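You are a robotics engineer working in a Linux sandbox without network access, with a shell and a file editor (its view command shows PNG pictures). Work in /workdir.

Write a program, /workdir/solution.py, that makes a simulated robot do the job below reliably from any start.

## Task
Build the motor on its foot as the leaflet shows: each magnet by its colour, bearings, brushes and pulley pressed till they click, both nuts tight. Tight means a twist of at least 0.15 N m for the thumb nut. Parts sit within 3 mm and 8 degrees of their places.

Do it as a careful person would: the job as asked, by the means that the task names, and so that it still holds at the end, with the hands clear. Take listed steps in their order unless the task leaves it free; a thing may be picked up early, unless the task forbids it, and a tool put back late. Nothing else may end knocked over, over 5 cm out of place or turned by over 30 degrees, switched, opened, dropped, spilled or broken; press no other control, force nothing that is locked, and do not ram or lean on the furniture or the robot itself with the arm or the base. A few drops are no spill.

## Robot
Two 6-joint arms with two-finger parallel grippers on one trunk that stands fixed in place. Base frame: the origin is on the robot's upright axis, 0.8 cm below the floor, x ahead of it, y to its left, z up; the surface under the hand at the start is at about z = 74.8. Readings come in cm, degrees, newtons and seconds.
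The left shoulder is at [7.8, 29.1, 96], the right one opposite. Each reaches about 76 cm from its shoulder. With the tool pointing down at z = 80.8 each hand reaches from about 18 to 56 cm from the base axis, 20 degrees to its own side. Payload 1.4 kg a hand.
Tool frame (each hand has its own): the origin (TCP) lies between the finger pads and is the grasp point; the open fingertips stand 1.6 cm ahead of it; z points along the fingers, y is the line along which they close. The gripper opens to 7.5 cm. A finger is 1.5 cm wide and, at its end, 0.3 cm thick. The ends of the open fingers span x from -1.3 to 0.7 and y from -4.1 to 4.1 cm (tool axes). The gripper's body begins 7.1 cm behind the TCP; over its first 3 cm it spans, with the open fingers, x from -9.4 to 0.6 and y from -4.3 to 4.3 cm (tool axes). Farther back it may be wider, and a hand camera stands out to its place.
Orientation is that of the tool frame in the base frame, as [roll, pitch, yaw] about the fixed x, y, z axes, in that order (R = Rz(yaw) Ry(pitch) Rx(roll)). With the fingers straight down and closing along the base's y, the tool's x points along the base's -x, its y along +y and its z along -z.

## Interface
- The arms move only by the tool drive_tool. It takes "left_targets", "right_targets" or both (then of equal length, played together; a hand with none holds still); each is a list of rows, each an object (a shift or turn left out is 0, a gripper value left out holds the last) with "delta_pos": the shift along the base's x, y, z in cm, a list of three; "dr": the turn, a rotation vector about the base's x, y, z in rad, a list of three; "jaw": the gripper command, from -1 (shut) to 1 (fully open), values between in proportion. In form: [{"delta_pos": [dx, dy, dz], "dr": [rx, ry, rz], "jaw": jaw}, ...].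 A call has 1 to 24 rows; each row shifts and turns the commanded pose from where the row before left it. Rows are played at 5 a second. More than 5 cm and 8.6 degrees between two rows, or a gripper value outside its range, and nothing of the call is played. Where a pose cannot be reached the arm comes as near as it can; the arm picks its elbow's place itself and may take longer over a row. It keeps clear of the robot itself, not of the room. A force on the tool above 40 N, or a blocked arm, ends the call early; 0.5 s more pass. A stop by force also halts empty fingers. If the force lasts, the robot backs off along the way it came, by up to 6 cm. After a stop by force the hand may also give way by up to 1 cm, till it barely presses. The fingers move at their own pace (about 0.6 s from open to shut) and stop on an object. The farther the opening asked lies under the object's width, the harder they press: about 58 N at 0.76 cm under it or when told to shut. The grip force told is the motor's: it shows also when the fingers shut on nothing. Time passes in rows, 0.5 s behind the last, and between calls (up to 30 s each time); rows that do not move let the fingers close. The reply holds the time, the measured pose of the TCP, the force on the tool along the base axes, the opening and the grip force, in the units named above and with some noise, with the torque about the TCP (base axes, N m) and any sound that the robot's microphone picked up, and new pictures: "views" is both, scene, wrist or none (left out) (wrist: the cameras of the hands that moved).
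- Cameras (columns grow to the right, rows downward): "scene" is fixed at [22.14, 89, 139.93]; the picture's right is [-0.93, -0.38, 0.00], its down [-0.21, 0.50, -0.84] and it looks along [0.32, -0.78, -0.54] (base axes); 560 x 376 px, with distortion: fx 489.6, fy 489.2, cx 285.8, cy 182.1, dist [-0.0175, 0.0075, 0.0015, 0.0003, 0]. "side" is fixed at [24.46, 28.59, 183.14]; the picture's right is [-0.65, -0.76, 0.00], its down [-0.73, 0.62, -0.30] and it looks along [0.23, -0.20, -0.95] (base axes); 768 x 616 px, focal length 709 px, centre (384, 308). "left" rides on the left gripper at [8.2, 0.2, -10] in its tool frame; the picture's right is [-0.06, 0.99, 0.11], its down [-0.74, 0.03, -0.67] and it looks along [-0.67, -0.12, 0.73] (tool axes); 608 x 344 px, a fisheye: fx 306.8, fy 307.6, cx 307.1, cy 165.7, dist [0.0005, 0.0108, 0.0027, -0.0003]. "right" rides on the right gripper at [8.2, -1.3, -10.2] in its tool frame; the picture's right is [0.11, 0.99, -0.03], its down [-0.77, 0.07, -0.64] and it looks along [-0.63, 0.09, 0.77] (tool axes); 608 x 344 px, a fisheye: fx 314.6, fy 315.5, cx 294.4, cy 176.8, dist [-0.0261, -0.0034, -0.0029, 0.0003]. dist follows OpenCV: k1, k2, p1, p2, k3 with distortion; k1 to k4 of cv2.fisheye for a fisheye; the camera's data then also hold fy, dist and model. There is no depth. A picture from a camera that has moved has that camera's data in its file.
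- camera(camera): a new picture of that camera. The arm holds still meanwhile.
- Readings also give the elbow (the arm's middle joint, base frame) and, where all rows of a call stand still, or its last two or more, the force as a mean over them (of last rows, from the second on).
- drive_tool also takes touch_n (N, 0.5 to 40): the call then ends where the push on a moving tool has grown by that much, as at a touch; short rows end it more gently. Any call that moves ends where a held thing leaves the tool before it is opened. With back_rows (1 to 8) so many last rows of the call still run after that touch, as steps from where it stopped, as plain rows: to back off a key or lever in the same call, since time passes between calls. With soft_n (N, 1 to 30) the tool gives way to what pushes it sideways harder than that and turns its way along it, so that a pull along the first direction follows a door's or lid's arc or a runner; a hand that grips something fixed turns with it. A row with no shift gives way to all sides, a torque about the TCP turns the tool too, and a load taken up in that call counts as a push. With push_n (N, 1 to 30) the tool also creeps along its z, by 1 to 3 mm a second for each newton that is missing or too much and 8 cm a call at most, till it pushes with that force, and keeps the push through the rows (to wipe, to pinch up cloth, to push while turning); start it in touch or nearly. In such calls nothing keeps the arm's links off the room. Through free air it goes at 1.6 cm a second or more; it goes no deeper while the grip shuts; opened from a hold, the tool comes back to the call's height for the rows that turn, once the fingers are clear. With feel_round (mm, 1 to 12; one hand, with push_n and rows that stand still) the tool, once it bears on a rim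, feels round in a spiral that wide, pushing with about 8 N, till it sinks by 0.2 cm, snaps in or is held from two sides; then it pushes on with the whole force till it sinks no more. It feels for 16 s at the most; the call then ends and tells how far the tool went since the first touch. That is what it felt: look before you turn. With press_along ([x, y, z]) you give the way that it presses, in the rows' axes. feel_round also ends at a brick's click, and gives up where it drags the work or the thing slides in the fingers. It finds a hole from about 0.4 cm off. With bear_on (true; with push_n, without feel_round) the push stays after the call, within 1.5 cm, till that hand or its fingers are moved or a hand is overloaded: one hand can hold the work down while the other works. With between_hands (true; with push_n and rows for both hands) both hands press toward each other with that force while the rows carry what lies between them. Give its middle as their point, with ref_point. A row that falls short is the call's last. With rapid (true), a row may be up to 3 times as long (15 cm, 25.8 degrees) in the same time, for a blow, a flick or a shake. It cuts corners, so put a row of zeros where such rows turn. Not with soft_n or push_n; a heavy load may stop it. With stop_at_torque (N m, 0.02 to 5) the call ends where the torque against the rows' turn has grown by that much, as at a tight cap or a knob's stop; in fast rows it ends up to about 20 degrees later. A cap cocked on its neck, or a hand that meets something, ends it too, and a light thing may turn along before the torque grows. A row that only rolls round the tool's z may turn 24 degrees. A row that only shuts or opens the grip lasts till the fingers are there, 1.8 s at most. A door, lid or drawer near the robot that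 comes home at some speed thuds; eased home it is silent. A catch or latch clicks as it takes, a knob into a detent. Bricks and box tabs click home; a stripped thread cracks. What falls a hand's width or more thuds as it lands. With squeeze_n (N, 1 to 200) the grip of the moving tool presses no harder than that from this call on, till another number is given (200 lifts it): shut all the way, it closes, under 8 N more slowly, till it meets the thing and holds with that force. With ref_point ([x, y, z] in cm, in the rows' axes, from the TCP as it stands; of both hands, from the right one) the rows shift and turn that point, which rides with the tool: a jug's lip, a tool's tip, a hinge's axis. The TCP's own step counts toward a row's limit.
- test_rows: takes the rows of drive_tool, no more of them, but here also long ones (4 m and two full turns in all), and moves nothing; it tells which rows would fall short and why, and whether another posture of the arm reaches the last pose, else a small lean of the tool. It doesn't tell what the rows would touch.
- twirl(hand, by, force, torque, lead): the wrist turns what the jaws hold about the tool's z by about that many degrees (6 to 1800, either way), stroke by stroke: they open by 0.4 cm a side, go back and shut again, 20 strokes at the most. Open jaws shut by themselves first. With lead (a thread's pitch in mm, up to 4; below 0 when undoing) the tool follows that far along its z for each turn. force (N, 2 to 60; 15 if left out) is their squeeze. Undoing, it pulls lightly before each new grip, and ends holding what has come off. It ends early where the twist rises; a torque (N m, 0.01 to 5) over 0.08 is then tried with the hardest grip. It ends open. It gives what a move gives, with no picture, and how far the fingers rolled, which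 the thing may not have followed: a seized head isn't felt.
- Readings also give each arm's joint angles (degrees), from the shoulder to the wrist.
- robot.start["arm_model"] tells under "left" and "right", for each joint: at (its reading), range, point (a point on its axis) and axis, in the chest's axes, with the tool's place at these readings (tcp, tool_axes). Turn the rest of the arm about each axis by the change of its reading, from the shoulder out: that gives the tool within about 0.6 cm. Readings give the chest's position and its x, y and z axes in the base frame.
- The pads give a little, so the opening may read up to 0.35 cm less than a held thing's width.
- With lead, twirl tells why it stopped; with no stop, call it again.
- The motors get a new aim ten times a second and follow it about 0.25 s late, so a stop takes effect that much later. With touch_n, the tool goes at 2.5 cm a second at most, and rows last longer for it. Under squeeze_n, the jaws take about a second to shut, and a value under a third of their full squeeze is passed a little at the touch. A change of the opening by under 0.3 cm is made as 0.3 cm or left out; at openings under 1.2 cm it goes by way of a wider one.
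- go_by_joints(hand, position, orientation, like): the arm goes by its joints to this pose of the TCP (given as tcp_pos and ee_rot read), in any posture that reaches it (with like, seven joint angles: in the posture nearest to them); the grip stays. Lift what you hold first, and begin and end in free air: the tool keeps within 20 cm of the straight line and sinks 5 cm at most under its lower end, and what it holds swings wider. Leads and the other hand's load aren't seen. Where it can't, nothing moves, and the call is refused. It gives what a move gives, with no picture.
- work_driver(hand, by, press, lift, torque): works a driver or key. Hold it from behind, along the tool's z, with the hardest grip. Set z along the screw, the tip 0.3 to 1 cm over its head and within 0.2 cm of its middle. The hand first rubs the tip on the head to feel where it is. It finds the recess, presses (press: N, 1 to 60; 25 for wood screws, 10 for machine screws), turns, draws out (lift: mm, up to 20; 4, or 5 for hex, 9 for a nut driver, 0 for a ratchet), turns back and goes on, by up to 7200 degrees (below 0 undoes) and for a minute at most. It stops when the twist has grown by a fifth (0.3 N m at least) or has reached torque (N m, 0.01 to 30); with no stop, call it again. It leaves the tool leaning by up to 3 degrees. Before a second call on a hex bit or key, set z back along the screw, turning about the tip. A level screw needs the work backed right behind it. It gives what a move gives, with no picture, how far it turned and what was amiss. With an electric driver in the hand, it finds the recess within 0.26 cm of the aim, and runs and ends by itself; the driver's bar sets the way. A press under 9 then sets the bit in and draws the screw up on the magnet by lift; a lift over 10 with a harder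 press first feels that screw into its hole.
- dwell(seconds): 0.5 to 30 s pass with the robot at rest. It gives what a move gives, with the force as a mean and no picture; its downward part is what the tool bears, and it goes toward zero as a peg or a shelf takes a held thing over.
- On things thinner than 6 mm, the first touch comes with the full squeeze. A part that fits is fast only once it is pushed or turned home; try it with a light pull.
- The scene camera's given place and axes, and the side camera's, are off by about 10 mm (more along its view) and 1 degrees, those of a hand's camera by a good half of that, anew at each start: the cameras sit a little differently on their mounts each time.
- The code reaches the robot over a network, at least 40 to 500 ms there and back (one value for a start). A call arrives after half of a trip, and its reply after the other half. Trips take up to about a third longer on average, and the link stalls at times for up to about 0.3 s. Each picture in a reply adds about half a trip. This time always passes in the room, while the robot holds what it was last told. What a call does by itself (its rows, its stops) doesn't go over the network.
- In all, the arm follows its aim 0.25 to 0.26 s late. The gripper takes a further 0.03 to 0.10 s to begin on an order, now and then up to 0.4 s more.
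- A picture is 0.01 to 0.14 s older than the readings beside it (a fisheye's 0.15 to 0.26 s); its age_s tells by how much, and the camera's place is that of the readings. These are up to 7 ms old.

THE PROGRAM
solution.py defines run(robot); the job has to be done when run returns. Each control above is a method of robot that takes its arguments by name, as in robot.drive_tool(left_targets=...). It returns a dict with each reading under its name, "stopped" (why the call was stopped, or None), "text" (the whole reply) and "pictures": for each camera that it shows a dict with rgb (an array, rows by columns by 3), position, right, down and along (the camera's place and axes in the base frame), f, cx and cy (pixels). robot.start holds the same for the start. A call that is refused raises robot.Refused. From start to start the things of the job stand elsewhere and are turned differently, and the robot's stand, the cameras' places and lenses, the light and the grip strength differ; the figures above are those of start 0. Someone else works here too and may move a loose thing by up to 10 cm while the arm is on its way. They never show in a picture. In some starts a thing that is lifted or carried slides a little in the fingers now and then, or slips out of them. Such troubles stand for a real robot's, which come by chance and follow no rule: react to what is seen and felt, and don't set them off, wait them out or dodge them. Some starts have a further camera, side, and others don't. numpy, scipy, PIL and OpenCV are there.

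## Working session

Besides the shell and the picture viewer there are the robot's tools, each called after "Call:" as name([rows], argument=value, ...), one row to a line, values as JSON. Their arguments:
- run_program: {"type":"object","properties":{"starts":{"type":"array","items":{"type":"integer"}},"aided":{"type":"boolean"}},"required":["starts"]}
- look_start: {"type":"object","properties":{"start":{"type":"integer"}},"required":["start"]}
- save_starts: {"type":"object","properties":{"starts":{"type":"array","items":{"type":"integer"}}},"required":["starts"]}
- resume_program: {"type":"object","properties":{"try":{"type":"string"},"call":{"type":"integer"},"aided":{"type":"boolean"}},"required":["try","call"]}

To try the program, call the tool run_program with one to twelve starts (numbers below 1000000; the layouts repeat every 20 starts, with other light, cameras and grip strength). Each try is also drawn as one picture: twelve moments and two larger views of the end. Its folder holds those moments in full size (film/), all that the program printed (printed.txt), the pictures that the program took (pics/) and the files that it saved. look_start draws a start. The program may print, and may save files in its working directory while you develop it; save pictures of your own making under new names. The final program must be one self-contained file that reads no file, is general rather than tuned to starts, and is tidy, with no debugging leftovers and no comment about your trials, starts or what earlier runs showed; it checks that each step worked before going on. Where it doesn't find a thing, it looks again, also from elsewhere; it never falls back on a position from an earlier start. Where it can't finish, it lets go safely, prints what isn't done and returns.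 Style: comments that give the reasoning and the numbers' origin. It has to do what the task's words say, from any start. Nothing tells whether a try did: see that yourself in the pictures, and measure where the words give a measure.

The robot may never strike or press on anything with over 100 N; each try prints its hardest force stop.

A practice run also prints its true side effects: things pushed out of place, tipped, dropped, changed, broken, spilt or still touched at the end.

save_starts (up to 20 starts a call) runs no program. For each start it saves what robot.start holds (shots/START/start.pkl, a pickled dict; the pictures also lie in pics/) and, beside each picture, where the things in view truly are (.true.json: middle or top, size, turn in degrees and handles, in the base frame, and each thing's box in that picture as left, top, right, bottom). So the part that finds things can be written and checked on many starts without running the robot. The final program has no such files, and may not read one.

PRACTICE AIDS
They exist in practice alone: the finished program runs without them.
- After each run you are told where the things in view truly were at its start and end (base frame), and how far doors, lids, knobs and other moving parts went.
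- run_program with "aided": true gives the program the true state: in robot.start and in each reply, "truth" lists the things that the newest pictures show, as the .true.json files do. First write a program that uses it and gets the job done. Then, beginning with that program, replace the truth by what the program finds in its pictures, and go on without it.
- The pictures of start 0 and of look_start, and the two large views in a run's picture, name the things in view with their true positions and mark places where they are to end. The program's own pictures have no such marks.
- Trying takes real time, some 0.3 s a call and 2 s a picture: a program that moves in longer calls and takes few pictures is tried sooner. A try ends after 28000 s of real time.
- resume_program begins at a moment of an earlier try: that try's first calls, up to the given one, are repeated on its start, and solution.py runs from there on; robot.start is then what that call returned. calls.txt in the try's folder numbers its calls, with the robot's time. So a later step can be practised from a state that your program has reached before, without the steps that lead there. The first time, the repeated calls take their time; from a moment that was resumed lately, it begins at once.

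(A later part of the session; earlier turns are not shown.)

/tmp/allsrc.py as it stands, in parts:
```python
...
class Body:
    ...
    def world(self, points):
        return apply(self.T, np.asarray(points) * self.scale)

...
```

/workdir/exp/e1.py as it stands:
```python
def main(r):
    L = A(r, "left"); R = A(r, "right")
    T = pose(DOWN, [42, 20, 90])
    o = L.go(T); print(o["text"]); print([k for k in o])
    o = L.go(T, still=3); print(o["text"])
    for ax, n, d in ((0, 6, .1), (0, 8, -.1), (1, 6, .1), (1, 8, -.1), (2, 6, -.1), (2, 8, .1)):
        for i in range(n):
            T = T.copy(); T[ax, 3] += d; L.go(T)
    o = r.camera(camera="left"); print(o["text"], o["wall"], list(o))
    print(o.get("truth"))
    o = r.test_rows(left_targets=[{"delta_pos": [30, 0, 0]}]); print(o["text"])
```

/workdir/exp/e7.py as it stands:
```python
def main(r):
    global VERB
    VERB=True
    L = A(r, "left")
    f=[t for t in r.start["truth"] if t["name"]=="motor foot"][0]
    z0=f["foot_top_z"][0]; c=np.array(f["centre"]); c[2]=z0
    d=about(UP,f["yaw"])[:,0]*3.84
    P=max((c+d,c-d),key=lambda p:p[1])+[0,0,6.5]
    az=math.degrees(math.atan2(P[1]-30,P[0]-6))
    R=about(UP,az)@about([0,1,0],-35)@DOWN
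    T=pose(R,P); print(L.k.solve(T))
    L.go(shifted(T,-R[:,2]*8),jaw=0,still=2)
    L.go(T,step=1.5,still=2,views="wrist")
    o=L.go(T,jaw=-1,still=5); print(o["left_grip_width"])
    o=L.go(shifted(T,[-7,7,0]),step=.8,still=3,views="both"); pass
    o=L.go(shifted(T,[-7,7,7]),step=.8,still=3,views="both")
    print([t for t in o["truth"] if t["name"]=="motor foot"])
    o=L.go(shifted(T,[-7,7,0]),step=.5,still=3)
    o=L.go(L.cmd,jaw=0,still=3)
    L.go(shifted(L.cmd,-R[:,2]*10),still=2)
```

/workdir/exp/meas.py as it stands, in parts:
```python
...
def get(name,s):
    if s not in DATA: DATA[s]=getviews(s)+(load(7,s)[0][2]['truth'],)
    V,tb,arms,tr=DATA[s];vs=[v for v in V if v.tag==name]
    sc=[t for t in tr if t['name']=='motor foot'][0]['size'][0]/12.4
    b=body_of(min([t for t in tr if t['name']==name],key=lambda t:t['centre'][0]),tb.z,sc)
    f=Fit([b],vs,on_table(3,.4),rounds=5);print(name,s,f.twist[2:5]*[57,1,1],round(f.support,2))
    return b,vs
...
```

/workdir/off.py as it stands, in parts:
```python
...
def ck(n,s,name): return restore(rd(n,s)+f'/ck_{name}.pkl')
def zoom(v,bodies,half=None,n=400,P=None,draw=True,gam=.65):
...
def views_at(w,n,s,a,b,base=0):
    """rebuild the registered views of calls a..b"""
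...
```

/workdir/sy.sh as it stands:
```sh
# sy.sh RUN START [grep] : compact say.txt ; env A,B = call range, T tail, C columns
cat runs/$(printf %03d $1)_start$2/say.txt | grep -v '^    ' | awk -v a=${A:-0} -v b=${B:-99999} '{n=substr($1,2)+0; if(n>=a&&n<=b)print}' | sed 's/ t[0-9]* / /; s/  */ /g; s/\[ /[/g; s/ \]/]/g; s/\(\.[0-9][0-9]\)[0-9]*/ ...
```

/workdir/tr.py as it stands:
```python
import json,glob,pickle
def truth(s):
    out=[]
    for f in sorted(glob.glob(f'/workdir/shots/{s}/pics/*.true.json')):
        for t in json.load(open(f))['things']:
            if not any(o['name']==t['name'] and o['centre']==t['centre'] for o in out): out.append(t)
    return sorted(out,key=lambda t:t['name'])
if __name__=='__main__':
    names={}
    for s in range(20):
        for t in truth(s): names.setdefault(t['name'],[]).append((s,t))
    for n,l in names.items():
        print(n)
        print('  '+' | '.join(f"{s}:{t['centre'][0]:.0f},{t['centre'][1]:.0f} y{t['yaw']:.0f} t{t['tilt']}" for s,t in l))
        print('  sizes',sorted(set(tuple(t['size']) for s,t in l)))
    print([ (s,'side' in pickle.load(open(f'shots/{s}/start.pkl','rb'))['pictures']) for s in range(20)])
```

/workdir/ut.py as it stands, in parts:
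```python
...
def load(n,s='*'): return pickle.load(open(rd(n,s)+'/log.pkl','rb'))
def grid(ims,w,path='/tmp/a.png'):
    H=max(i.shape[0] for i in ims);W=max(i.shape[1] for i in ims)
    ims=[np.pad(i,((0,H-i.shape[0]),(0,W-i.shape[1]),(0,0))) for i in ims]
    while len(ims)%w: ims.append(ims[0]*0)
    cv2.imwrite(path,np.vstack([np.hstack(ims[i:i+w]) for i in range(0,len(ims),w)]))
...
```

```bash
cd /workdir && cat off.py exp/dev.py exp/aid.py exp/full.py && T=60 C=170 sh sy.sh 31 27 'nut|stroke|FAIL|enter|moved' | tail -75
```

```text
import sys;sys.path.insert(0,'/workdir')
from ut import *
_s=''.join(open(f).read() for f in sorted(glob.glob('/workdir/src/*.py'))+['/workdir/exp/dev.py']);open('/tmp/allsrc.py','w').write(_s);exec(compile(_s,'/tmp/allsrc.py','exec'))
def say(*a): print(*a)
def ck(n,s,name): return restore(rd(n,s)+f'/ck_{name}.pkl')
def zoom(v,bodies,half=None,n=400,P=None,draw=True,gam=.65):
    P=bodies[0].middle() if P is None else P;half=half or bodies[0].shape.radius*1.05
    c=v.T[:3,3];z=unit(P-c);x=unit(np.cross(z,UP));y=np.cross(z,x)
    g=np.linspace(-half,half,n);U,W=np.meshgrid(g,g)
    uv=v.project(P+U[...,None]*x+W[...,None]*y).astype(np.float32)
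    im=cv2.remap(np.ascontiguousarray(v.rgb[:,:,::-1]),uv,None,cv2.INTER_LANCZOS4);im=(255*(im/255.)**gam).astype(np.uint8)
    for b in bodies if draw else ():
        p,_=b.edges(c);p=p[unhidden(v,p,[o for o in bodies if o is not b])]-c;p=p*(np.linalg.norm(P-c)/(p@z))[:,None]
        for a in (np.c_[p@x,p@y]/half+1)/2*(n-1): cv2.circle(im,tuple(int(k) for k in a*16),14,(255,0,255),-1,cv2.LINE_AA,4)
    return im
def mosaic(tb,V):
    S=np.zeros(MAP_SIZE[::-1]+(3,));W=np.zeros(MAP_SIZE[::-1])
    for v in V:
        uv,sh=tb.lookup(v);w=(cv2.remap(v.free,uv,None,cv2.INTER_LINEAR)>.99)*sh**6
        S+=cv2.remap(v.rgb,uv,None,cv2.INTER_LINEAR)*w[...,None];W+=w
    return np.ascontiguousarray((S/(W[...,None]+1e-30))[...,::-1].astype(np.uint8).transpose(1,0,2)[::-1,::-1])
def snapshot(n,s,k): return restore(glob.glob(rd(n,s)+f'/snap_{k:02d}_*')[0])
def drawballs(im,v,P,half,B):
    c=v.T[:3,3];z=unit(P-c);x=unit(np.cross(z,UP));y=np.cross(z,x);n=len(im)
    p=B[:,:3]-c;k=np.linalg.norm(P-c)/(p@z);p=p*k[:,None]
    for a,r in zip((np.c_[p@x,p@y]/half+1)/2*(n-1),B[:,3]*k/half*n/2): cv2.circle(im,tuple(int(u) for u in a),int(abs(r)),(0,255,255),1,cv2.LINE_AA)
    return im
def joints(n,s,side,a,b,base=0):
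    L=load(n,s);k=Kinematics(pickle.load(open(f'/workdir/shots/{s%20}/start.pkl','rb')),side);q0=None;c=np.zeros(6)
    for j in range(a-base,min(b-base+1,len(L))):
        nm,kk,o=L[j]
        if side+'_targets' not in kk: print(j+base,nm);continue
        q=np.array(o[side+'_joint angles'])[[0,1,3,4,5,6]]
        if q0 is None: q0=q;print(q0)
        else: c=c+sum(np.degrees(np.linalg.solve(k.jacobian(q),np.r_[r['dr'],r['delta_pos']])) for r in kk[side+'_targets'])
        print(j+base,len(kk[side+'_targets']),'c',' '.join('%5.1f'%x for x in c),' q',' '.join('%5.1f'%x for x in q-q0),'F',' '.join('%3.0f'%x for x in o[side+'_contact_force']))
exec(open('/workdir/exp/aid.py').read())
from tr import truth as _truth
def surveyed(s,fit=True):
    n=13 if s in(0,7,12,18) else 21;w,V=ck(n,s,'survey');T=_truth(s) if n==13 else pickle.load(open(rd(n,s)+'/truth.pkl','rb'))
    for v in V: v.floats=None
    if fit: populate(w,V,T)
    return w,V,T
def nearest(V,b,n=3): return sorted([v for v in V if v.shows(v.project(b.middle()[None]))[0]],key=lambda v:np.linalg.norm(v.T[:3,3]-b.middle()))[:n]
SURVEYED=[*range(15),18]
def views_at(w,n,s,a,b,base=0):
    """rebuild the registered views of calls a..b"""
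    import json
    L=load(n,s);cams=[i for i,l in enumerate(L) if l[0]=='camera']
    fs=sorted([f for f in glob.glob(rd(n,s)+'/pics/*.png') if not os.path.basename(f).startswith('000_')],key=lambda f:int(os.path.basename(f).split('_')[0]))[-len(cams):]
    out=[]
    for i,f in zip(cams,fs):
        if a<=i+base<=b:
            for arm in w.arms: arm.read([l[2] for l in L[:i] if 'left_ee_rot' in l[2]][-1]);arm.residue=np.zeros(6)
            arm=[x for x in w.arms if x.side==L[i][1]['camera']][0];assert arm.side in f
            J=json.load(open(f[:-3]+'json'));J['rgb']=cv2.imread(f)[:,:,::-1]
            v=View(arm,J);w.table.register(v);v.call=i+base;out.append(v)
    return out

import pickle, time, os, traceback, sys
np.set_printoptions(suppress=True, precision=2, linewidth=200)
class Log:
    def __init__(s, robot):
        s.r = robot; s.log = [("start", {}, robot.start)]; s.start = robot.start; s.Refused = robot.Refused; s.last = robot.start; s.truth=robot.start.get("truth")
    def __getattr__(s, n):
        if n.startswith('__'): raise AttributeError(n)
        f = getattr(s.r, n)
        def g(**k):
            t = time.time()
            o = f(**k); o["wall"] = time.time() - t
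            s.log.append((n, k, {a:b for a,b in o.items() if a!='pictures'}))
            if "left_tcp_pos" in o: s.last = o
            if o.get("truth"): s.truth=o["truth"]
            x=[l for l in o["text"].split("\n") if not l.startswith(("left_","right_","clock","chest","left joints","right joints"))]
            if any(x) and n!="camera": say("  TEXT",x,[k for k in o if k not in s.start and 'mean' not in k and 'joints allow' not in k and k!='wall'])
            return o
        return g
def say(*a):
    with open("say.txt","a") as f: print("#%d t%.0f"%(len(ROBOT.log)-1+BASE,ROBOT.last["clock"]),*a,file=f)
class P(pickle.Pickler):
    def persistent_id(s,o):
        if isinstance(o,Log): return ("robot",)
        if isinstance(o,Shape): return ("shape",[k for k in SHAPES if SHAPES[k] is o][0])
        if isinstance(o,type) and globals().get(o.__name__) is o and o.__module__==Log.__module__: return ("class",o.__name__)
class U(pickle.Unpickler):
    def persistent_load(s,p): return ROBOT if p[0]=="robot" else SHAPES[p[1]] if p[0]=="shape" else globals()[p[1]]
def checkpoint(name,state):
    with open(f"ck_{name}.pkl","wb") as f: P(f).dump(state)
    say("CHECKPOINT",name)
def restore(path): return U(open(path,"rb")).load()
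ROBOT=None;BASE=0
def run(robot):
    global ROBOT
    ROBOT = r = Log(robot)
    try: main(r)
    except Exception as e:
        say(traceback.format_exc()); print('CRASH',repr(e)[:150])
    finally: pickle.dump(r.log, open("log.pkl", "wb"))
KIND={'ball bearing':'bearing','black pulley':'pulley','blue magnet':'blue magnet','red magnet':'red magnet','brass spacer':'spacer','cooling fan':'fan','copper armature':'armature','end shield':'shield','motor foot':'foot','parts block':'block','steel motor can':'can','thumb nut':'nut','yellow carbon brush':'brush'}
def body_of(t,dz,scale):
    k=KIND[t['name']];R=about(UP,t['yaw'])@about([1,0,0],t['tilt']*(-1 if k=='red magnet' else 1))
    b=Body(k,pose(R),scale);b.T[:3,3]=np.array(t['centre'])-b.middle();b.T[2,3]+=t['foot_top_z'][0]+dz-b.corners()[:,2].min();return b

def populate(w,V,truth):
    f=[t for t in truth if t['name']=='motor foot'][0];w.scale=sc=f['size'][0]/12.4;dz=w.table.z-f['foot_top_z'][0]
    w.room.bodies=[body_of(t,dz,sc) for t in truth if t['name'] in KIND and t['centre'][1]<69]
    for b in w.room.bodies:
        vs=sorted([v for v in V if v.shows(v.project(b.middle()[None]))[0]],key=lambda v:np.linalg.norm(v.T[:3,3]-b.middle()))[:3]
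        Fit([b],vs,on_table(2,.3),w.room.without(b))
    w.room.map_unknown()
def alltruth(r):
    out=[]
    for _,_,o in r.log:
        for t in o.get('truth') or []:
            if not any(u['name']==t['name'] and np.linalg.norm(np.subtract(u['centre'],t['centre']))<.5 for u in out): out.append(t)
    return out
def part(w,kind,i=0): return [b for b in w.room.bodies if b.kind==kind][i]
def tr(*names): return ' '.join('<%s %s y%d t%d %s>'%(t['name'][-4:],t['centre'][:2],t['yaw'],t['tilt'],t['foot_top_z']) for t in ROBOT.truth or [] if any(n in t['name'] for n in names)).replace(',','')
def resume(r,run,name):
    import glob
    s=os.getcwd().split('_start')[1].split('_')[0]
    global BASE
    d=f'/workdir/runs/{run:03d}_start{s}';BASE=int([l for l in open(d+'/say.txt') if l.strip().endswith('CHECKPOINT '+name)][-1].split()[0][1:])
    return restore(d+f'/ck_{name}.pkl')

SN=[0]
def snap(w,name):
    SN[0]+=1
    for v in w.views: v.floats=None
    with open(f"snap_{SN[0]:02d}_{name.replace(' ','')}.pkl","wb") as f: P(f).dump((w.views,w.room.bodies,[(a.held,a.hold) for a in w.arms]))

View.sure=True;Worker.flaws=[];Worker.block_drawn=False

def main(r):
    S=int(os.getcwd().split('_start')[1].split('_')[0]);n,k0=RES.get(S,(0,-1)) if r.start['clock']>0 or 'mock' in os.getcwd() else (0,-1)
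    w=resume(r,n,'%02d'%k0) if n else Job(r)
    for k,(name,*step) in enumerate(w.steps()):
        if k<=k0 or k>LAST: continue
        say('=====',k,name)
        if not w.attempt(*step): print('GAVE UP',name);break
        checkpoint('%02d'%k,w)
    w.withdraw()
    print('clicks',w.clicks(),w.flaws)
#2660 stroke 1/15 -4/5 -2/9 1/8 -0/-1 tip [.11 .1 .49] gap .04 .07 6 <ield [34.8 5.1] y-176 t0 [83.0 84.3]>
#2673 stroke 5/14 -4/1 -5/6 1/7 -3/-2 1/-3 tip [.14 .1 .36] gap .09 .06 6 <ield [34.8 5.1] y-176 t0 [83.0 84.3]>
#2686 stroke 1/13 -7/7 -3/6 4/6 -2/8 2/-4 tip [.03 .01 .41] gap .13 .06 6 <ield [34.8 5.1] y-176 t0 [83.0 84.3]>
#2704 stroke 1/13 -6/11 -5/3 1/6 -4/1 -2/-2 tip [.18 .08 .42] gap .12 .07 6 <ield [34.8 5.1] y-176 t0 [83.0 84.3]>
#2721 stroke 3/16 -4/14 -3/9 5/12 -2/-1 -1/-5 tip [.12 .1 .42] gap .12 .05 6 <ield [34.8 5.1] y-176 t0 [83.0 84.3]>
#2739 stroke 4/18 -4/9 -1/11 -1/14 -4/-1 -13/-10 tip [.08 .07 .5] gap .12 .06 6 <ield [34.8 5.1] y-176 t0 [83.0 84.3]>
#2752 stroke 4/17 -5/10 -3/9 3/10 -1/-2 -13/-12 tip [.14 .05 .44] gap .10 .07 6 <ield [34.8 5.1] y-176 t0 [83.0 84.3]>
#2778 stroke 1/18 -3/9 -7/7 1/8 -0/-1 -12/-9 tip [.1 .01 .49] gap .12 .06 6 <ield [34.8 5.1] y-176 t0 [83.0 84.3]>
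#2796 stroke 1/16 -2/4 -4/7 5/3 -0/-3 -13/-10 tip [.15 .08 .53] gap .12 .07 6 <ield [34.8 5.1] y-176 t0 [83.0 84.3]>
#2812 stroke -0/15 -4/12 -4/13 1/11 2/5 tip [.15 .09 .51] gap .12 .07 6 <ield [34.8 5.1] y-176 t0 [83.0 84.3]>
#2831 stroke -0/15 -2/11 -5/7 2/3 -2/-7 -25/12 tip [.18 .1 .49] gap .15 .05 6 <ield [34.8 5.1] y-176 t0 [83.0 84.3]>
#2854 stroke 5/19 -4/11 -1/10 2/9 -3/-5 -13/-14 tip [.11 .12 .46] gap .12 .06 6 <ield [34.8 5.1] y-176 t0 [83.0 84.3]>
#2871 stroke 1/17 -1/10 -2/2 -0/12 -0/-6 tip [.13 .1 .45] gap .09 .06 6 <ield [34.8 5.1] y-176 t0 [83.0 84.3]>
#2889 stroke 2/16 -2/8 -3/9 -1/8 -2/2 tip [.19 .07 .46] gap .10 .06 6 <ield [34.8 5.1] y-176 t0 [83.0 84.3]>
#2908 stroke 3/17 -2/9 -6/8 4/3 -3/-1 -11/-13 tip [.08 .06 .46] gap .11 .07 6 <ield [34.8 5.1] y-176 t0 [83.0 84.3]>
#2930 stroke -0/16 -2/9 -8/13 2/10 -0/8 -4/3 tip [.08 .04 .53] gap .14 .06 6 <ield [34.8 5.1] y-176 t0 [83.0 84.3]>
#2950 stroke -0/16 -5/9 -7/12 2/13 -1/6 tip [.09 .1 .53] gap .14 .06 6 <ield [34.8 5.1] y-176 t0 [83.0 84.3]>
#2969 stroke 2/18 -0/9 -2/13 4/10 -5/-0 -5/-1 tip [.04 .03 .5] gap .19 .06 6 <ield [34.8 5.1] y-176 t0 [83.0 84.3]>
#2987 stroke 3/16 -2/12 -0/9 3/15 -3/1 -2/-2 tip [.07 .01 .51] gap .16 .06 6 <ield [34.8 5.1] y-176 t0 [83.0 84.3]>
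#3005 stroke 2/17 -4/14 -0/10 2/7 -6/3 -10/-2 tip [.13 .04 .51] gap .12 .06 6 <ield [34.8 5.1] y-176 t0 [83.0 84.3]>
#3029 stroke 4/14 -2/11 -1/12 1/11 -5/4 -2/1 tip [.03 .07 .58] gap .11 .06 6 <ield [34.8 5.1] y-176 t0 [83.0 84.3]>
#3041 stroke 1/14 -5/12 -3/7 3/12 -8/2 tip [.07 .1 .46] gap .12 .06 6 <ield [34.8 5.1] y-176 t0 [83.0 84.3]>
#3059 stroke 1/20 -2/11 -1/8 -1/10 -8/2 tip [.09 .07 .43] gap .13 .06 6 <ield [34.8 5.1] y-176 t0 [83.0 84.3]>
#3075 stroke -0/15 -3/11 -6/10 3/8 -1/3 tip [.04 .04 .41] gap .15 .06 6 <ield [34.8 5.1] y-176 t0 [83.0 84.3]>
#3089 stroke -0/16 -1/9 -2/9 1/17 -7/5 -5/-1 tip [.08 .05 .47] gap .16 .05 6 <ield [34.8 5.1] y-176 t0 [83.0 84.3]>
#3106 stroke 1/16 -2/11 -2/10 1/7 -3/8 -6/5 tip [.04 .05 .46] gap .13 .07 6 <ield [34.8 5.1] y-176 t0 [83.0 84.3]>
#3123 stroke 4/16 -6/10 2/12 1/7 -4/7 -3/-1 tip [.04 .03 .51] gap .08 .06 6 <ield [34.8 5.1] y-176 t0 [83.0 84.3]>
#3123 FAILURE the nut doesn't come tight ['tighten_nuts', 'turn_nut'] <foot [34.7 5.1] y3 t0 [74.8 84.8]> <ture [34.7 5.1] y17 t0 [76.6 88.1]> <acer [34.8 5.1] y157 t0 [8
#3135 turn nut -3.9 .1 -inf left -60.0 -160.0
#3152 stroke 5/14 -4/7 -0/11 2/9 -2/10 -1/1 tip [.09 .01 .51] gap .13 .05 6 <ield [34.8 5.1] y-176 t0 [83.0 84.3]>
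#3165 stroke 3/18 -5/11 1/7 -1/6 -4/-3 -0/-2 tip [.12 .04 .4] gap .15 .06 6 <ield [34.8 5.1] y-176 t0 [83.0 84.3]>
#3182 stroke 1/18 -2/5 -2/9 2/8 -1/-1 tip [.1 .04 .37] gap .13 .07 6 <ield [34.8 5.1] y-176 t0 [83.0 84.3]>
#3200 stroke 6/16 -3/12 -4/8 -2/12 -2/4 -2/-6 tip [.06 .05 .48] gap .22 .06 6 <ield [34.8 5.1] y-176 t0 [83.0 84.3]>
#3212 stroke 8/15 -3/11 -6/11 3/5 -0/6 tip [.08 .07 .49] gap .17 .05 6 <ield [34.8 5.1] y-176 t0 [83.0 84.3]>
#3224 stroke 2/21 -3/5 1/11 5/13 -0/3 tip [.01 .03 .39] gap .18 .06 6 <ield [34.8 5.1] y-176 t0 [83.0 84.3]>
#3236 stroke 1/15 -2/8 -5/10 2/5 -3/1 tip [.06 .07 .52] gap .18 .06 6 <ield [34.8 5.1] y-176 t0 [83.0 84.3]>
#3252 stroke -0/19 -3/7 -2/9 2/11 -4/5 -4/3 tip [.07 .05 .5] gap .18 .05 6 <ield [34.8 5.1] y-176 t0 [83.0 84.3]>
#3269 stroke 1/18 -4/9 -0/10 4/10 -3/8 -5/5 tip [.08 .03 .5] gap .18 .05 6 <ield [34.8 5.1] y-176 t0 [83.0 84.3]>
#3282 stroke 5/13 -3/14 -4/10 3/9 -5/3 -2/-0 tip [.12 .06 .47] gap .14 .06 6 <ield [34.8 5.1] y-176 t0 [83.0 84.3]>
#3299 stroke 1/18 -3/8 -4/8 5/11 -3/5 -3/4 tip [.04 .02 .54] gap .13 .06 6 <ield [34.8 5.1] y-176 t0 [83.0 84.3]>
#3314 stroke 1/19 -3/10 -5/11 -1/14 -2/1 tip [.11 .05 .55] gap .24 .05 6 <ield [34.8 5.1] y-176 t0 [83.0 84.3]>
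#3326 stroke 2/16 -7/8 -3/10 4/15 -3/-3 tip [.13 .08 .57] gap .19 .05 6 <ield [34.8 5.1] y-176 t0 [83.0 84.3]>
#3342 stroke 1/16 -2/9 -4/7 1/14 -4/8 tip [.13 .06 .56] gap .17 .05 6 <ield [34.8 5.1] y-176 t0 [83.0 84.3]>
#3358 stroke -1/18 -3/8 -0/11 1/17 -6/3 tip [.15 .05 .49] gap .11 .06 6 <ield [34.8 5.1] y-176 t0 [83.0 84.3]>
#3375 stroke 4/17 -4/11 -4/10 -0/8 -3/6 tip [.14 .12 .42] gap .11 .06 6 <ield [34.8 5.1] y-176 t0 [83.0 84.3]>
#3398 stroke -3/9 -5/7 -3/5 2/12 -6/1 -6/-1 tip [.04 .04 .69] gap .16 .05 6 <ield [34.8 5.1] y-176 t0 [83.0 84.3]>
#3416 stroke 1/18 -5/9 -2/13 2/14 -4/5 -3/-0 tip [.14 .07 .5] gap .14 .06 6 <ield [34.8 5.1] y-176 t0 [83.0 84.3]>
#3436 stroke -0/20 -7/12 -5/10 4/13 -5/7 -5/8 tip [.09 .08 .55] gap .16 .07 6 <ield [34.8 5.1] y-176 t0 [83.0 84.3]>
#3449 stroke 3/17 -2/10 -2/14 5/16 -3/5 -0/1 tip [.14 .06 .45] gap .16 .06 6 <ield [34.8 5.1] y-177 t0 [83.0 84.3]>
#3468 stroke 3/17 -2/13 -2/6 -0/11 -2/3 -1/-3 tip [.14 .07 .44] gap .17 .05 6 <ield [34.8 5.1] y-177 t0 [83.0 84.3]>
#3491 stroke 3/16 -0/10 -5/4 -1/9 -1/4 -4/-3 tip [.1 .04 .55] gap .16 .05 6 <ield [34.8 5.1] y-177 t0 [83.0 84.3]>
#3509 stroke -3/18 -4/8 -2/10 1/13 -3/4 -7/-6 tip [.19 .08 .56] gap .10 .06 6 <ield [34.8 5.1] y-177 t0 [83.0 84.3]>
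#3522 stroke 3/14 -3/11 -3/9 -0/11 -3/4 2/1 tip [.08 .05 .45] gap .12 .06 6 <ield [34.8 5.1] y-177 t0 [83.0 84.3]>
#3543 stroke 2/19 -0/7 -0/11 -1/11 -2/8 -2/-2 tip [.16 .07 .5] gap .11 .07 6 <ield [34.8 5.1] y-177 t0 [83.0 84.3]>
#3564 stroke 5/18 -2/9 -5/7 5/13 -4/1 -1/-3 tip [.16 .08 .45] gap .12 .06 6 <ield [34.8 5.1] y-177 t0 [83.0 84.3]>
#3582 stroke 1/19 -8/9 -2/5 1/4 -7/-1 -0/-4 tip [.19 .05 .43] gap .13 .07 6 <ield [34.8 5.1] y-177 t0 [83.0 84.3]>
#3604 stroke 6/18 -0/9 -2/14 3/10 -3/9 tip [.15 .04 .51] gap .12 .07 6 <ield [34.8 5.1] y-177 t0 [83.0 84.3]>
#3623 stroke -3/16 -2/9 -3/14 -0/6 -0/-1 -1/-5 tip [.18 .11 .47] gap .11 .07 6 <ield [34.8 5.1] y-177 t0 [83.0 84.3]>
#3642 stroke 4/17 -5/6 -6/8 -1/8 -3/-3 -13/-12 tip [.15 .09 .43] gap .10 .07 6 <ield [34.8 5.1] y-177 t0 [83.0 84.3]>
#3642 FAILURE the nut doesn't come tight ['tighten_nuts', 'turn_nut'] <foot [34.8 5.1] y2 t0 [74.8 84.8]> <ture [34.8 5.1] y17 t0 [76.6 88.1]> <acer [34.8 5.1] y157 t0 [8
```

```bash
cd /workdir && grep -n '=====' runs/031_start27/say.txt | cut -c1-60 | tail -4; A=$(grep '===== 12' runs/031_start27/say.txt | cut -d' ' -f1 | tr -d '#'); A=$A T=1000 C=150 sh sy.sh 31 27 'nut|stroke|FAIL|enter|moved|aimed|width|TEXT' | sed 's/<ield.*//' | head -70
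```

```text
287:#1207 t2082 ===== 11 the second brush
307:#1300 t2239 ===== 12 the first nut
334:#1492 t2638 ===== 13 the second nut
353:#1627 t2912 ===== 14 tightening the nuts
#1300 ===== 12 the first nut
#1300 fetch nut hops 2 cost 6.5 .5s
#1306 pick nut left lean 34 open 4.1 [.03 -.05 -.01 -.] sup .49
#1318 width 2.16 2.27 skew -0 moved [. .05 .07 .] sup .54
#1328 rests [. .05 .05 -.01] sup .42 < nut [55.3 18.6] y-46 t0 [74.8 76.1]> < nut [49.6 35.5] y-90 t0 [74.8 76.1]>
#1328 fetch nut hops 1 cost 4.2 .6s
#1331 pick nut left lean -0 open 4.1 [-.02 .01 -.02 -.] sup .47
#1336 width 2.14 2.27 skew -0 moved [-.01 -.01 -.01 -.] sup .50
#1361 aimed 1.8 [. .05 .] h .28 [-2.28 1.3 -.01]
#1363 enter (0, 0) at [-.04 -.06 -.39]
#1363 turn nut 3.9 .15 .14 left 80.0 -110.0
#1373 stroke -7/14 tip [.05 .03 .26] gap .47 .50 6 
#1389 stroke -3/10 tip [-.09 -.11 .39] gap .41 .54 6 
#1403 stroke -3/16 tip [-.01 .03 .36] gap .39 .49 6 
#1413 stroke -4/16 tip [-.08 -.12 .3] gap .33 .46 6 
#1429 stroke -7/8 tip [-.01 .11 .44] gap .29 .52 6 
#1444 stroke -6/10 tip [-.1 -.1 .39] gap .25 .49 6 
#1456 stroke -7/13 tip [-.04 -.04 .41] gap .19 .52 6 
#1474 stroke -4/20 -4/16 4/18 -0/13 -2/13 -5/12 -4/13 -3/18 -8/14 -5/13 tip [-.04 .01 .27] gap .16 .54 6 
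#1492 stroke -5/17 -2/9 -1/14 -4/10 -6/11 -4/11 -3/11 -8/15 -1/7 -6/12 tip [-.05 -.1 .3] gap .12 .50 6 
#1492 ===== 13 the second nut
#1492 fetch nut hops 1 cost 8.2 .3s
#1496 pick nut left lean 0 open 4.1 [-.01 .03 .01 .] sup .48
#1510 width 2.16 2.27 skew -0 moved [.01 .11 .01 -.02] sup .54
#1525 aimed 1.1 [. .01 .] h .29 [-1.99 -.43 .02]
#1527 enter (0, 0) at [-.1 .12 -.43]
#1527 turn nut -3.9 .15 .14 left -60.0 -160.0
#1536 stroke -5/14 tip [.09 .32 .5] gap .26 .06 6 
#1544 stroke -1/9 tip [.06 .05 .41] gap .20 .06 6 
#1560 stroke 1/14 -4/15 -5/17 3/14 -3/8 tip [-.04 .04 .48] gap .24 .06 6 
#1575 stroke -1/15 -2/12 -5/7 4/12 -0/12 tip [.07 .05 .56] gap .19 .06 6 
#1587 stroke -0/17 -1/14 -3/5 3/12 -0/7 tip [.07 .03 .39] gap .20 .06 6 
#1599 stroke 1/15 -3/13 2/17 5/15 -2/12 tip [-.01 .03 .38] gap .20 .05 6 
#1615 stroke 2/13 -2/9 -4/10 2/14 -7/10 tip [.03 .03 .48] gap .17 .06 6 
#1627 stroke 4/17 -4/12 -6/9 4/15 1/13 tip [.06 .05 .36] gap .13 .07 6 
#1627 ===== 14 tightening the nuts
#1627 turn nut -3.9 .1 -inf left -60.0 -160.0
#1646 stroke 3/16 -2/10 -2/14 3/20 -1/7 tip [.03 -.05 .48] gap .18 .05 6 
#1662 stroke 1/17 -1/9 -4/11 4/18 -5/7 1/-1 tip [-.05 .02 .41] gap .17 .05 6 
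#1682 stroke 4/20 -4/9 -3/13 5/18 -3/8 4/6 tip [.05 .02 .46] gap .21 .05 6 
#1694 stroke -3/16 -1/15 -0/8 2/16 -2/12 tip [. .05 .26] gap .20 .06 6 
#1707 stroke 3/16 1/12 -2/14 6/11 1/7 -0/-2 tip [.01 .05 .27] gap .17 .05 6 
#1728 stroke 4/17 -0/15 -3/13 5/17 -3/10 3/6 tip [.03 .02 .47] gap .19 .06 6 
#1741 stroke 1/17 -3/15 -1/7 3/15 -3/9 -0/7 tip [. . .57] gap .17 .05 6 
#1757 stroke -1/18 -5/14 -3/10 2/9 -1/4 tip [.12 .02 .52] gap .11 .06 6 
#1770 stroke 4/13 -1/13 -2/10 2/15 -4/9 -2/5 tip [.06 .08 .35] gap .11 .06 6 
#1783 stroke 0/17 -1/15 0/10 1/10 -2/8 -4/4 tip [.04 .06 .35] gap .16 .05 6 
#1798 stroke 4/18 -6/10 -1/11 1/13 -2/2 -11/-0 tip [.06 .05 .45] gap .12 .06 6 
#1811 stroke 3/13 -2/9 -4/6 3/7 -2/7 -2/6 tip [.1 .05 .36] gap .11 .06 6 
#1828 stroke 4/14 1/11 2/9 -3/7 0/6 -1/4 tip [.05 .06 .38] gap .11 .06 6 
#1840 stroke -1/17 -7/11 -1/14 -3/8 -2/13 tip [.02 .05 .44] gap .12 .07 6 
#1852 stroke 4/18 -2/6 -2/15 0/9 -2/13 tip [-.05 -. .36] gap .15 .06 6 
#1869 stroke 4/14 -3/9 -6/9 2/13 -3/2 -6/3 tip [.08 .05 .46] gap .17 .06 6 
#1887 stroke 1/17 -5/7 -8/10 4/14 -5/4 tip [.03 .04 .46] gap .14 .06 6 
#1900 stroke 0/13 -1/6 -3/7 4/9 -2/6 -3/-3 tip [.04 .08 .35] gap .13 .06 6 
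#1917 stroke 1/14 -1/13 -5/5 2/11 -2/5 tip [.11 .03 .62] gap .11 .06 6 
#1939 stroke 3/15 -3/6 -2/13 2/12 -3/2 tip [.12 .06 .56] gap .15 .06 6 
#1957 stroke 2/15 -4/9 -3/9 5/9 2/4 tip [.15 .09 .44] gap .13 .06 6 
#1970 stroke 2/11 -3/4 -5/10 2/11 1/8 -2/1 tip [.07 .04 .4] gap .12 .06 6 
#1983 stroke 3/18 0/9 -3/5 1/6 -1/4 -5/0 tip [.08 .02 .43] gap .16 .06 6 
#1996 stroke 4/15 -6/13 -2/10 2/12 -3/2 -3/3 tip [.05 .07 .5] gap .14 .06 6 
#2009 stroke 3/14 -4/6 -5/5 1/4 -1/5 -5/-5 tip [.06 .07 .52] gap .16 .06 6 
#2021 stroke 4/11 -4/9 -2/12 -1/6 -2/2 tip [.04 .04 .54] gap .17 .06 6 
#2034 stroke 3/13 -1/8 -6/10 -1/15 -1/5 -3/-1 tip [.06 .04 .44] gap .18 .06 6 
#2051 stroke 3/15 -3/7 -3/6 3/7 -4/9 tip [.07 .03 .45] gap .17 .06 6 
#2073 stroke 2/8 -5/1 -5/9 1/9 -2/7 0/2 tip [.12 -.01 .67] gap .15 .06 6 
#2090 stroke -1/19 -2/9 -4/9 4/10 -6/8 0/-2 tip [.03 .04 .53] gap .16 .06 6 
#2090 FAILURE the nut doesn't come tight ['tighten_nuts', 'turn_nut'] <foot [34.7 5.1] y3 t0 [74.8 84.8]> <ture [34.7 5.1] y17 t0 [76.6 88.1]> <acer [
#2102 turn nut -3.9 .1 -inf left -60.0 -160.0
#2120 stroke 3/14 -1/9 -2/7 2/12 -3/3 1/1 tip [.11 -.02 .5] gap .20 .05 6 
```

```bash
cd /workdir && export OMP_NUM_THREADS=1 && awk '{n=substr($1,2)+0; if(n>=1510&&n<=1537)print}' runs/031_start27/say.txt | cut -c1-200 | head -20; cat > t_.py <<'E'
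from off import *
w=ck(31,27,'12')
V=views_at(w,31,27,1510,1537)
f=w.motor[0];P=f.world([-3.9,0,9.6])
ims=[]
for v in V:
    im=zoom(v,[],half=4,n=300,P=P,draw=False);cv2.putText(im,'%d %s'%(v.call,v.arm.side),(5,15),0,.5,(0,255,255));ims.append(im)
while len(ims)%4: ims.append(ims[0]*0)
cv2.imwrite('/tmp/a.png',np.vstack([np.hstack(ims[i:i+4]) for i in range(0,len(ims),4)]))
L=load(31,27)
for j in range(1510,1538):
    nm,kk,o=L[j]
    if 'left_grip_width' in o and 'left_targets' in kk: print(j,len(kk['left_targets']),o['left_grip_width'],o['left_grip_force'],o['left_tcp_pos'],o['left_contact_force'],o.get('stopped'),o.get('heard'))
E
python3 t_.py | head -40
```

```text
#1510 t2670   width 2.16 2.27 skew -0 moved [ 0.01  0.11  0.01 -0.02] sup 0.54
#1518 t2696   vague 0.051
#1518 t2696   weight 0.1 hold change [ 0.02 -2.58  0.   -0.3  -0.02  0.36] sup 0.55 58 [0.67 0.61 0.69 0.13 0.21 0.25]
#1525 t2703   aimed 1.1 [0.   0.01 0.  ] h 0.29 [-1.99 -0.43  0.02]
#1527 t2706   enter (0, 0) at [-0.1   0.12 -0.43]
#1527 t2706 turn nut -3.9 0.15 0.14 left -60.0 -160.0
#1536 t2734  stroke -5/14 tip [0.09 0.32 0.5 ] gap 0.26 0.06 6 <ield [34.7 5.1] y-176 t0 [83.0 84.3]>
1511 9 2.16 52.0 [55.09, 18.53, 79.01] [-0.5, 0.2, -4.9] None None
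1512 20 2.16 52.1 [31.2, 5.63, 88.45] [0.0, 0.7, 2.4] None None
1514 11 2.16 51.8 [31.5, 6.09, 87.38] [-0.9, -0.2, 2.3] None None
1519 1 2.16 52.2 [31.34, 6.1, 87.41] [-2.2, 1.5, -0.5] None None
1520 1 2.16 51.9 [31.37, 6.11, 87.4] [1.0, -0.5, 0.1] None None
1521 1 2.16 52.0 [31.38, 6.11, 87.4] [0.0, -0.2, 0.7] None None
1522 1 2.16 51.9 [31.38, 6.11, 87.4] [0.2, 0.5, -0.3] None None
1523 1 2.16 52.1 [31.38, 6.11, 87.4] [-0.2, 0.1, 0.6] None None
1524 1 2.16 52.4 [31.42, 6.12, 87.42] [0.3, -0.4, 0.4] None None
1526 7 2.16 52.2 [31.24, 6.26, 86.73] [-0.9, 2.8, 2.1] None None
1531 17 2.16 52.0 [31.08, 6.19, 86.18] [3.0, -4.8, 3.5] None None
1532 3 3.36 0.2 [30.83, 6.16, 86.07] [-0.2, 0.4, -0.9] None None
1533 6 3.36 0.1 [30.74, 6.24, 87.5] [0.2, 1.8, -3.5] None None
1535 19 3.36 0.0 [31.27, 6.16, 87.95] [-5.7, 4.5, -0.8] None None
1537 8 3.36 0.1 [31.28, 5.8, 86.28] [-0.4, 0.7, 2.8] None None
```

View /tmp/a.png

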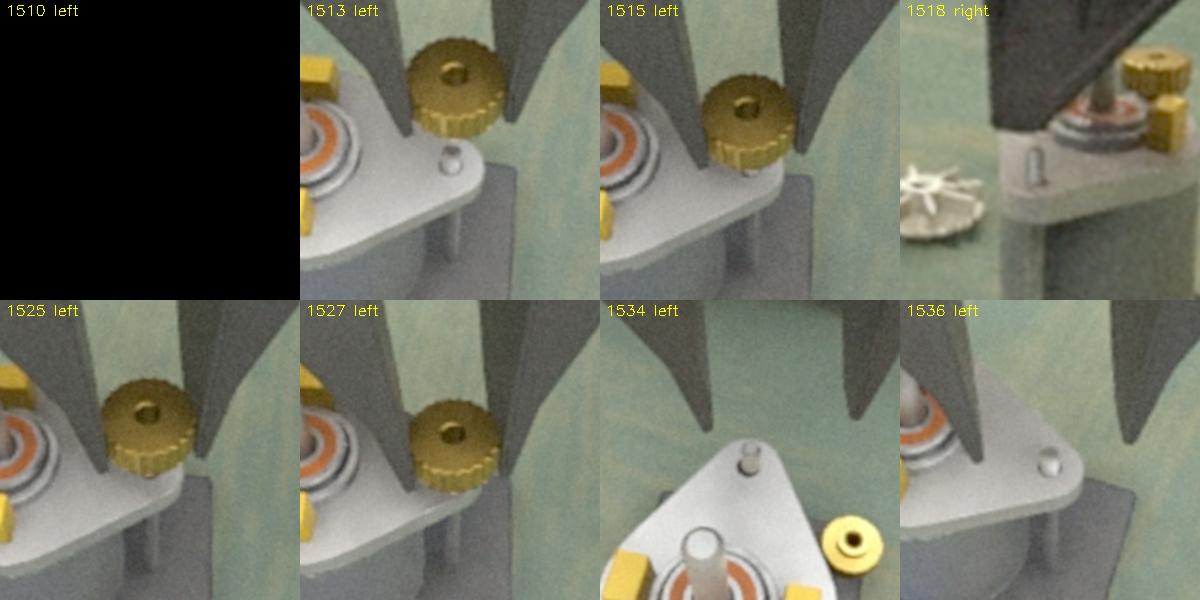

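```bash
cd /workdir && export OMP_NUM_THREADS=1 && cat src/i_watch.py src/f_fit.py; ls runs/031_start27/ | grep -i nut
```

```text
# ---------------------------------------------------------------- choosing where to look from

class Outlook:
    """What a hand's camera would see from a tool pose."""
    project = View.project

    def __init__(self, arm, tool, width):
        self.lens, self.T = arm.lens, tool @ arm.mount
        self.hands = lambda: ((tool, width), (arm.other.tool(), arm.other.width))


def insight(view, body, others, point, reach):
    """How well (an inverse covariance) a body's edges round a point tell its place in a view."""
    eye = view.T[:3, 3]
    points, directions = body.edges(eye)
    near = np.linalg.norm(points - point, axis=1) < reach
    points, directions = points[near], directions[near]
    seen = unhidden(view, points, [b for b in others if b is not body])
    across = unit(np.cross(points[seen] - eye, directions[seen])) * view.lens.focal[0] / np.linalg.norm(point - eye)
    return across.T @ across / (20 + len(across)) / 0.3 ** 2


def outlooks(room, arm, point, rng, near=21, far=35, count=9000):
    """Joint angles, well clear of everything, from which the arm's camera has a point in its picture."""
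    azimuth, height = rng.uniform(0, 2 * math.pi, count), np.radians(rng.uniform(15, 70, count))
    along = np.c_[np.cos(azimuth) * np.cos(height), np.sin(azimuth) * np.cos(height), -np.sin(height)]
    right = unit(np.cross(UP, along))
    # The point is to lie in the half of the picture that the fingers leave free.
    aside = Rotation.from_euler("ZYX", rng.uniform([-170, -34, -19], [170, 34, -3], (count, 3)), degrees=True).as_matrix()
    cameras = np.tile(np.eye(4), (count, 1, 1))
    cameras[:, :3, :3] = np.stack([right, np.cross(along, right), along], -1) @ aside
    cameras[:, :3, 3] = point - along * rng.uniform(near, far, (count, 1))
    q, margins = arm.kin.solve(cameras @ inverse(arm.mount))
    q = q[margins > 6]
    for every in (6, 1):
        balls = arm_balls(arm, q, OPEN)[:, ::-every]
        q = q[(room.gaps(balls).min(1) > 2.2) & (room.arm_gaps(arm, balls).min(1) > 1.5)]
    return q


def travel(arm, q):
    """About how many cm the hand moves on the way to joint angles."""
    return np.linalg.norm((q - arm.angles()) * LEVERS, axis=-1)


def insights(room, views, body, point, reach):
    return sum((insight(view, body, room.bodies, point, reach) for view in views), np.eye(3) / 0.3 ** 2)


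def best_outlooks(room, arm, bodies, point, known, rng, reach):
    """Where an arm's camera adds most to what the known views tell of the bodies' places round a point; None is where it is."""
    before = [insights(room, known, body, point, reach) for body in bodies]

    def doubt(q):
        view, apart = Outlook(arm, arm.kin.forward(q), OPEN), room.arm_gaps(arm, arm_balls(arm, q, OPEN)).min()
        variance = sum(np.trace(np.linalg.inv(H + insight(view, body, room.bodies, point, reach))) for body, H in zip(bodies, before))
        return variance * np.interp(apart, [0.5, 1.5, 4], [100, 1.6, 1])

    found = [(doubt(q) * (1 + travel(arm, q) / 150), q) for q in outlooks(room, arm, point, rng)[:70]]
    if arm.width > OPEN - 0.5:
        found.append((0.8 * doubt(arm.angles()), None))
    return [q for _, q in sorted(found, key=lambda pair: pair[0])]


# ---------------------------------------------------------------- fitting shapes to the edges in pictures

class Profiles:
    """How strong an edge a view shows at each half pixel across expected edges."""

    def __init__(self, view, points, directions, reach):
        self.view, self.points = view, points
        self.uv = view.project(points)
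        ahead = unit(view.project(points + 0.02 * directions) - self.uv)
        self.normal = ahead[:, ::-1] * [1, -1]
        self.offsets = np.arange(-reach - 1.5, reach + 1.6, 0.5)
        across = self.uv[:, None] + self.normal[:, None] * self.offsets[:, None]
        lines = sample(view.image(), across + ahead[:, None] * np.array([-1.3, 0, 1.3])[:, None, None, None], cv2.INTER_CUBIC)
        self.slope = gaussian_filter1d(lines.mean(0), 1.3, axis=1, order=1, mode="nearest") * 2
        skew = gaussian_filter1d(lines[2] - lines[0], 1.3, axis=1, mode="nearest") / 2.6
        self.raw = np.sqrt(np.maximum((self.slope ** 2).sum(-1) - (skew ** 2).sum(-1), 0))
        # Half strength at a step of some 8 % a pixel, which is well above the sensor's grain.
        level = 3 + 0.08 * lines[1].mean((1, 2))[:, None]
        crests = np.pad((self.raw[:, 1:-1] >= self.raw[:, :-2]) & (self.raw[:, 1:-1] > self.raw[:, 2:]), ((0, 0), (1, 1)))
        self.strength = crests * self.raw ** 2 / (self.raw ** 2 + level ** 2)

    def jacobian(self, pivot):
        """Pixels across each edge for a turn about pivot and for a shift."""
        shift = np.stack([((self.view.project(self.points + 0.01 * e) - self.uv) * self.normal).sum(1) * 100 for e in np.eye(3)], 1)
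        return np.c_[np.cross(self.points - pivot, shift), shift]

    def peaks(self, expected, width):
        """The place and strength of the likeliest edge near the expected offsets."""
        raw, rows = self.raw, np.arange(len(self.raw))
        merit = self.strength * raw ** 0.3 * np.exp(-0.5 * ((self.offsets - expected[:, None]) / width) ** 2)
        k = merit[:, 1:-1].argmax(1) + 1
        a, b, c = raw[rows, k - 1], raw[rows, k], raw[rows, k + 1]
        return self.offsets[k] + np.clip(0.25 * (c - a) / (2 * b - a - c + 1e-6), -0.25, 0.25), self.strength[rows, k]


def align(profiles, pivot, basis, offset, search, zoom=0.0):
    """The twist basis @ x that lays expected edges on seen ones; x + offset is a priori normal with unit spread.

    Returns x, its covariance, the share of the edges that is then found, and how large things look against their models.
    """
    Js = [p.jacobian(pivot) @ basis for p in profiles]
    size = basis.shape[1]
    x = np.zeros(size)
    if search:
        rng = np.random.default_rng(0)
        # Trials are spread where the pictures can tell them apart, and draw together round the best ones.
        pixels = math.sqrt(np.mean(np.vstack(Js) ** 2) * size)
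        trials = np.vstack([x, rng.normal(0, 1.1, (900, size)) - offset])
        for spread in (0.3, 0.1, 0.0):
            merit = -0.004 * ((trials + offset) ** 2).sum(1)
            for p, J in zip(profiles, Js):
                soft = math.hypot(pixels * spread, 1.2)
                table = np.minimum(2.5 * soft * gaussian_filter1d(p.strength[::2], soft, axis=1, mode="constant"), 1)
                table[:, [0, -1]] = 0
                k = np.clip((J[::2] @ trials.T - p.offsets[0]) * 2 + 0.5, 0, table.shape[1] - 1).astype(int)
                merit += np.take_along_axis(table, k, 1).sum(0) * 2 / sum(map(len, Js))
            best = trials[np.argsort(-merit)[:10]]
            trials = np.vstack([best, np.repeat(best, 50, 0) + rng.normal(0, spread + 1e-9, (500, size))])
        x = best[0]
    # A thing's size in a picture tells its distance only roughly, so each view may scale it a little.
    count = len(profiles)
    Js = [np.c_[J, np.outer(p.jacobian(pivot)[:, 3:] @ (pivot - p.view.T[:3, 3]) * zoom, own)] for p, J, own in zip(profiles, Js, np.eye(count))]
    x, offset = np.pad(x, (0, count)), np.pad(offset, (0, count))
    for width in (2.0, 1.4, 1.0, 0.8, 0.8):
        H, g, found = np.eye(len(x)), x + offset, []
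        for p, J in zip(profiles, Js):
            place, strength = p.peaks(J @ x, width)
            miss = J @ x - place
            found.append(strength / (1 + (miss / width) ** 2) ** 2)
            # Half a pixel of error per edge point; neighbours share much of theirs.
            weight = found[-1] / 0.5 ** 2 * min(1, 150 / len(J))
            H, g = H + J.T @ (J * weight[:, None]), g + J.T @ (miss * weight)
        x = x - np.linalg.solve(H, g)
    return x[:size], np.linalg.inv(H)[:size, :size], np.concatenate(found).mean(), 1 - zoom * np.average(x[size:], weights=[f.sum() + 1 for f in found])


def unhidden(view, points, others):
    """Which points the view shows, with the hands as they stood and the other bodies in the way."""
    eye = view.T[:3, 3]
    seen = sample(view.lens.lit, view.project(points), cv2.INTER_NEAREST) > 0
    for tool, width in view.hands():
        a, b = (apply(inverse(tool), p) for p in (points, eye))
        for piece in HAND:
            seen &= ~piece.blocks(a, b, width, 0.14)
    rays = unit(eye - points)
    for other in others:
        seen &= other.entries(points, rays, 0.025).min(0) > np.linalg.norm(eye - points, axis=-1)
    return seen


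def spread(turn, shift):
    """A basis of twists from the spreads of the turn (degrees) and of the shift (cm) along the base's axes."""
    sigma = np.r_[np.radians(turn) * np.ones(3), np.array(shift) * np.ones(3)]
    return np.diag(sigma)[:, sigma > 0]


def on_table(turn, shift):
    return spread((0, 0, turn), (shift, shift, 0))


class Fit:
    """Moves bodies, as one rigid group, onto their edges in the views."""

    def __init__(self, bodies, views, basis, others=(), rounds=3, search=True, pivot=None, zoom=0.02):
        self.pivot, self.x = bodies[0].middle() if pivot is None else pivot, np.zeros(basis.shape[1])
        self.support, self.count, self.doubt = 0.0, 0, basis @ basis.T
        self.change, self.size = np.eye(4), 1.0
        starts = [body.T for body in bodies]
        for turn in range(rounds):
            wide, profiles = search and turn < (rounds + 1) // 3, []
            for view in views:
                eye, edges = view.T[:3, 3], []
                for body in bodies:
                    points, directions = body.edges(eye)
                    seen = unhidden(view, points, [b for b in (*bodies, *others) if b is not body])
                    seen &= np.abs((unit(points - eye) * directions).sum(1)) < 0.97
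                    edges.append(np.c_[points, directions][seen])
                edges = np.vstack(edges)
                if len(edges) >= 6:
                    sway = np.abs(basis[3:]).max() + np.abs(basis[:3]).max() * bodies[0].shape.radius
                    reach = min(3 + 2.2 * sway * view.lens.focal[0] / np.linalg.norm(eye - self.pivot), 60) if wide else 4
                    profiles.append(Profiles(view, edges[:, :3], edges[:, 3:], round(reach)))
            if not profiles:
                self.support, self.count = 0.0, 0
                break
            step, doubt, self.support, self.size = align(profiles, self.pivot + (basis @ self.x)[3:], basis, self.x, wide, zoom)
            self.x, self.doubt = self.x + step, basis @ doubt @ basis.T
            self.count = sum(len(p.uv) for p in profiles)
            self.change = moved(pose(None, self.pivot), basis @ self.x) @ pose(None, -self.pivot)
            for body, T in zip(bodies, starts):
                body.T = self.change @ T
        self.twist = basis @ self.x


def widening_fit(bodies, views, bases, others, enough, **options):
    """Fits with ever wider spreads till enough of the edges are found; a wider fit has to be clearly the better one."""
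    best = None
    for basis in bases:
        fit = Fit([body.at(body.T) for body in bodies], views, basis, others, rounds=6 if best else 4, **options)
        if not best or fit.support > 1.2 * best.support + 0.02:
            best = fit
        if best.support > enough:
            break
    for body in bodies:
        body.T = best.change @ body.T
    return best


def finger_edges(width, eye):
    points, directions = [], []
    for side, (k, count) in itertools.product((1, -1), enumerate((14, 4, 3, 14, 20, 6))):
        # The pad's edges are outlines only when the camera looks at the pad's face.
        if k >= 2 or width / 2 - side * eye[1] > 1.0 and width > 1.5:
            a, b = (FINGER_OUTLINES[side][k:k + 2] + [0, width / 2, 0]) * [1, side, 1]
            margin = 0.3 if count < 5 else 0.1
            points.append(a + (b - a) * np.linspace(margin, 1 - margin, count)[:, None])
            directions.append(np.tile(unit(b - a), (count, 1)))
    return np.vstack(points), np.vstack(directions)


def find_mount(arm, views):
    """Where the camera truly sits on the hand: the fingers, open and shut, are its calibration target."""
    basis, x, eye = spread(0.45, (0.45, 0.45, 0.65)), np.zeros(6), arm.stated_mount[:3, 3]
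    for reach in (50, 50, 4, 4, 4):
        profiles = []
        for view in views:
            view.T = moved(arm.stated_mount, basis @ x)
            profiles.append(Profiles(view, *finger_edges(view.width if view.width > 0.05 else SHUT, eye), reach))
        step, doubt, support, _ = align(profiles, eye, -basis, x, reach > 4)
        x = x + step
    if support < 0.4:
        x, doubt = 0 * x, np.eye(6)
    arm.mount = arm.seen_mount = moved(arm.stated_mount, basis @ x)
    arm.mount_information = np.linalg.inv(basis @ doubt @ basis.T + np.diag(POSE_DOUBT ** 2))
    for view in views:
        view.T = view.predicted()
    return support
snap_18_nut.pkl
snap_19_nut.pkl
```

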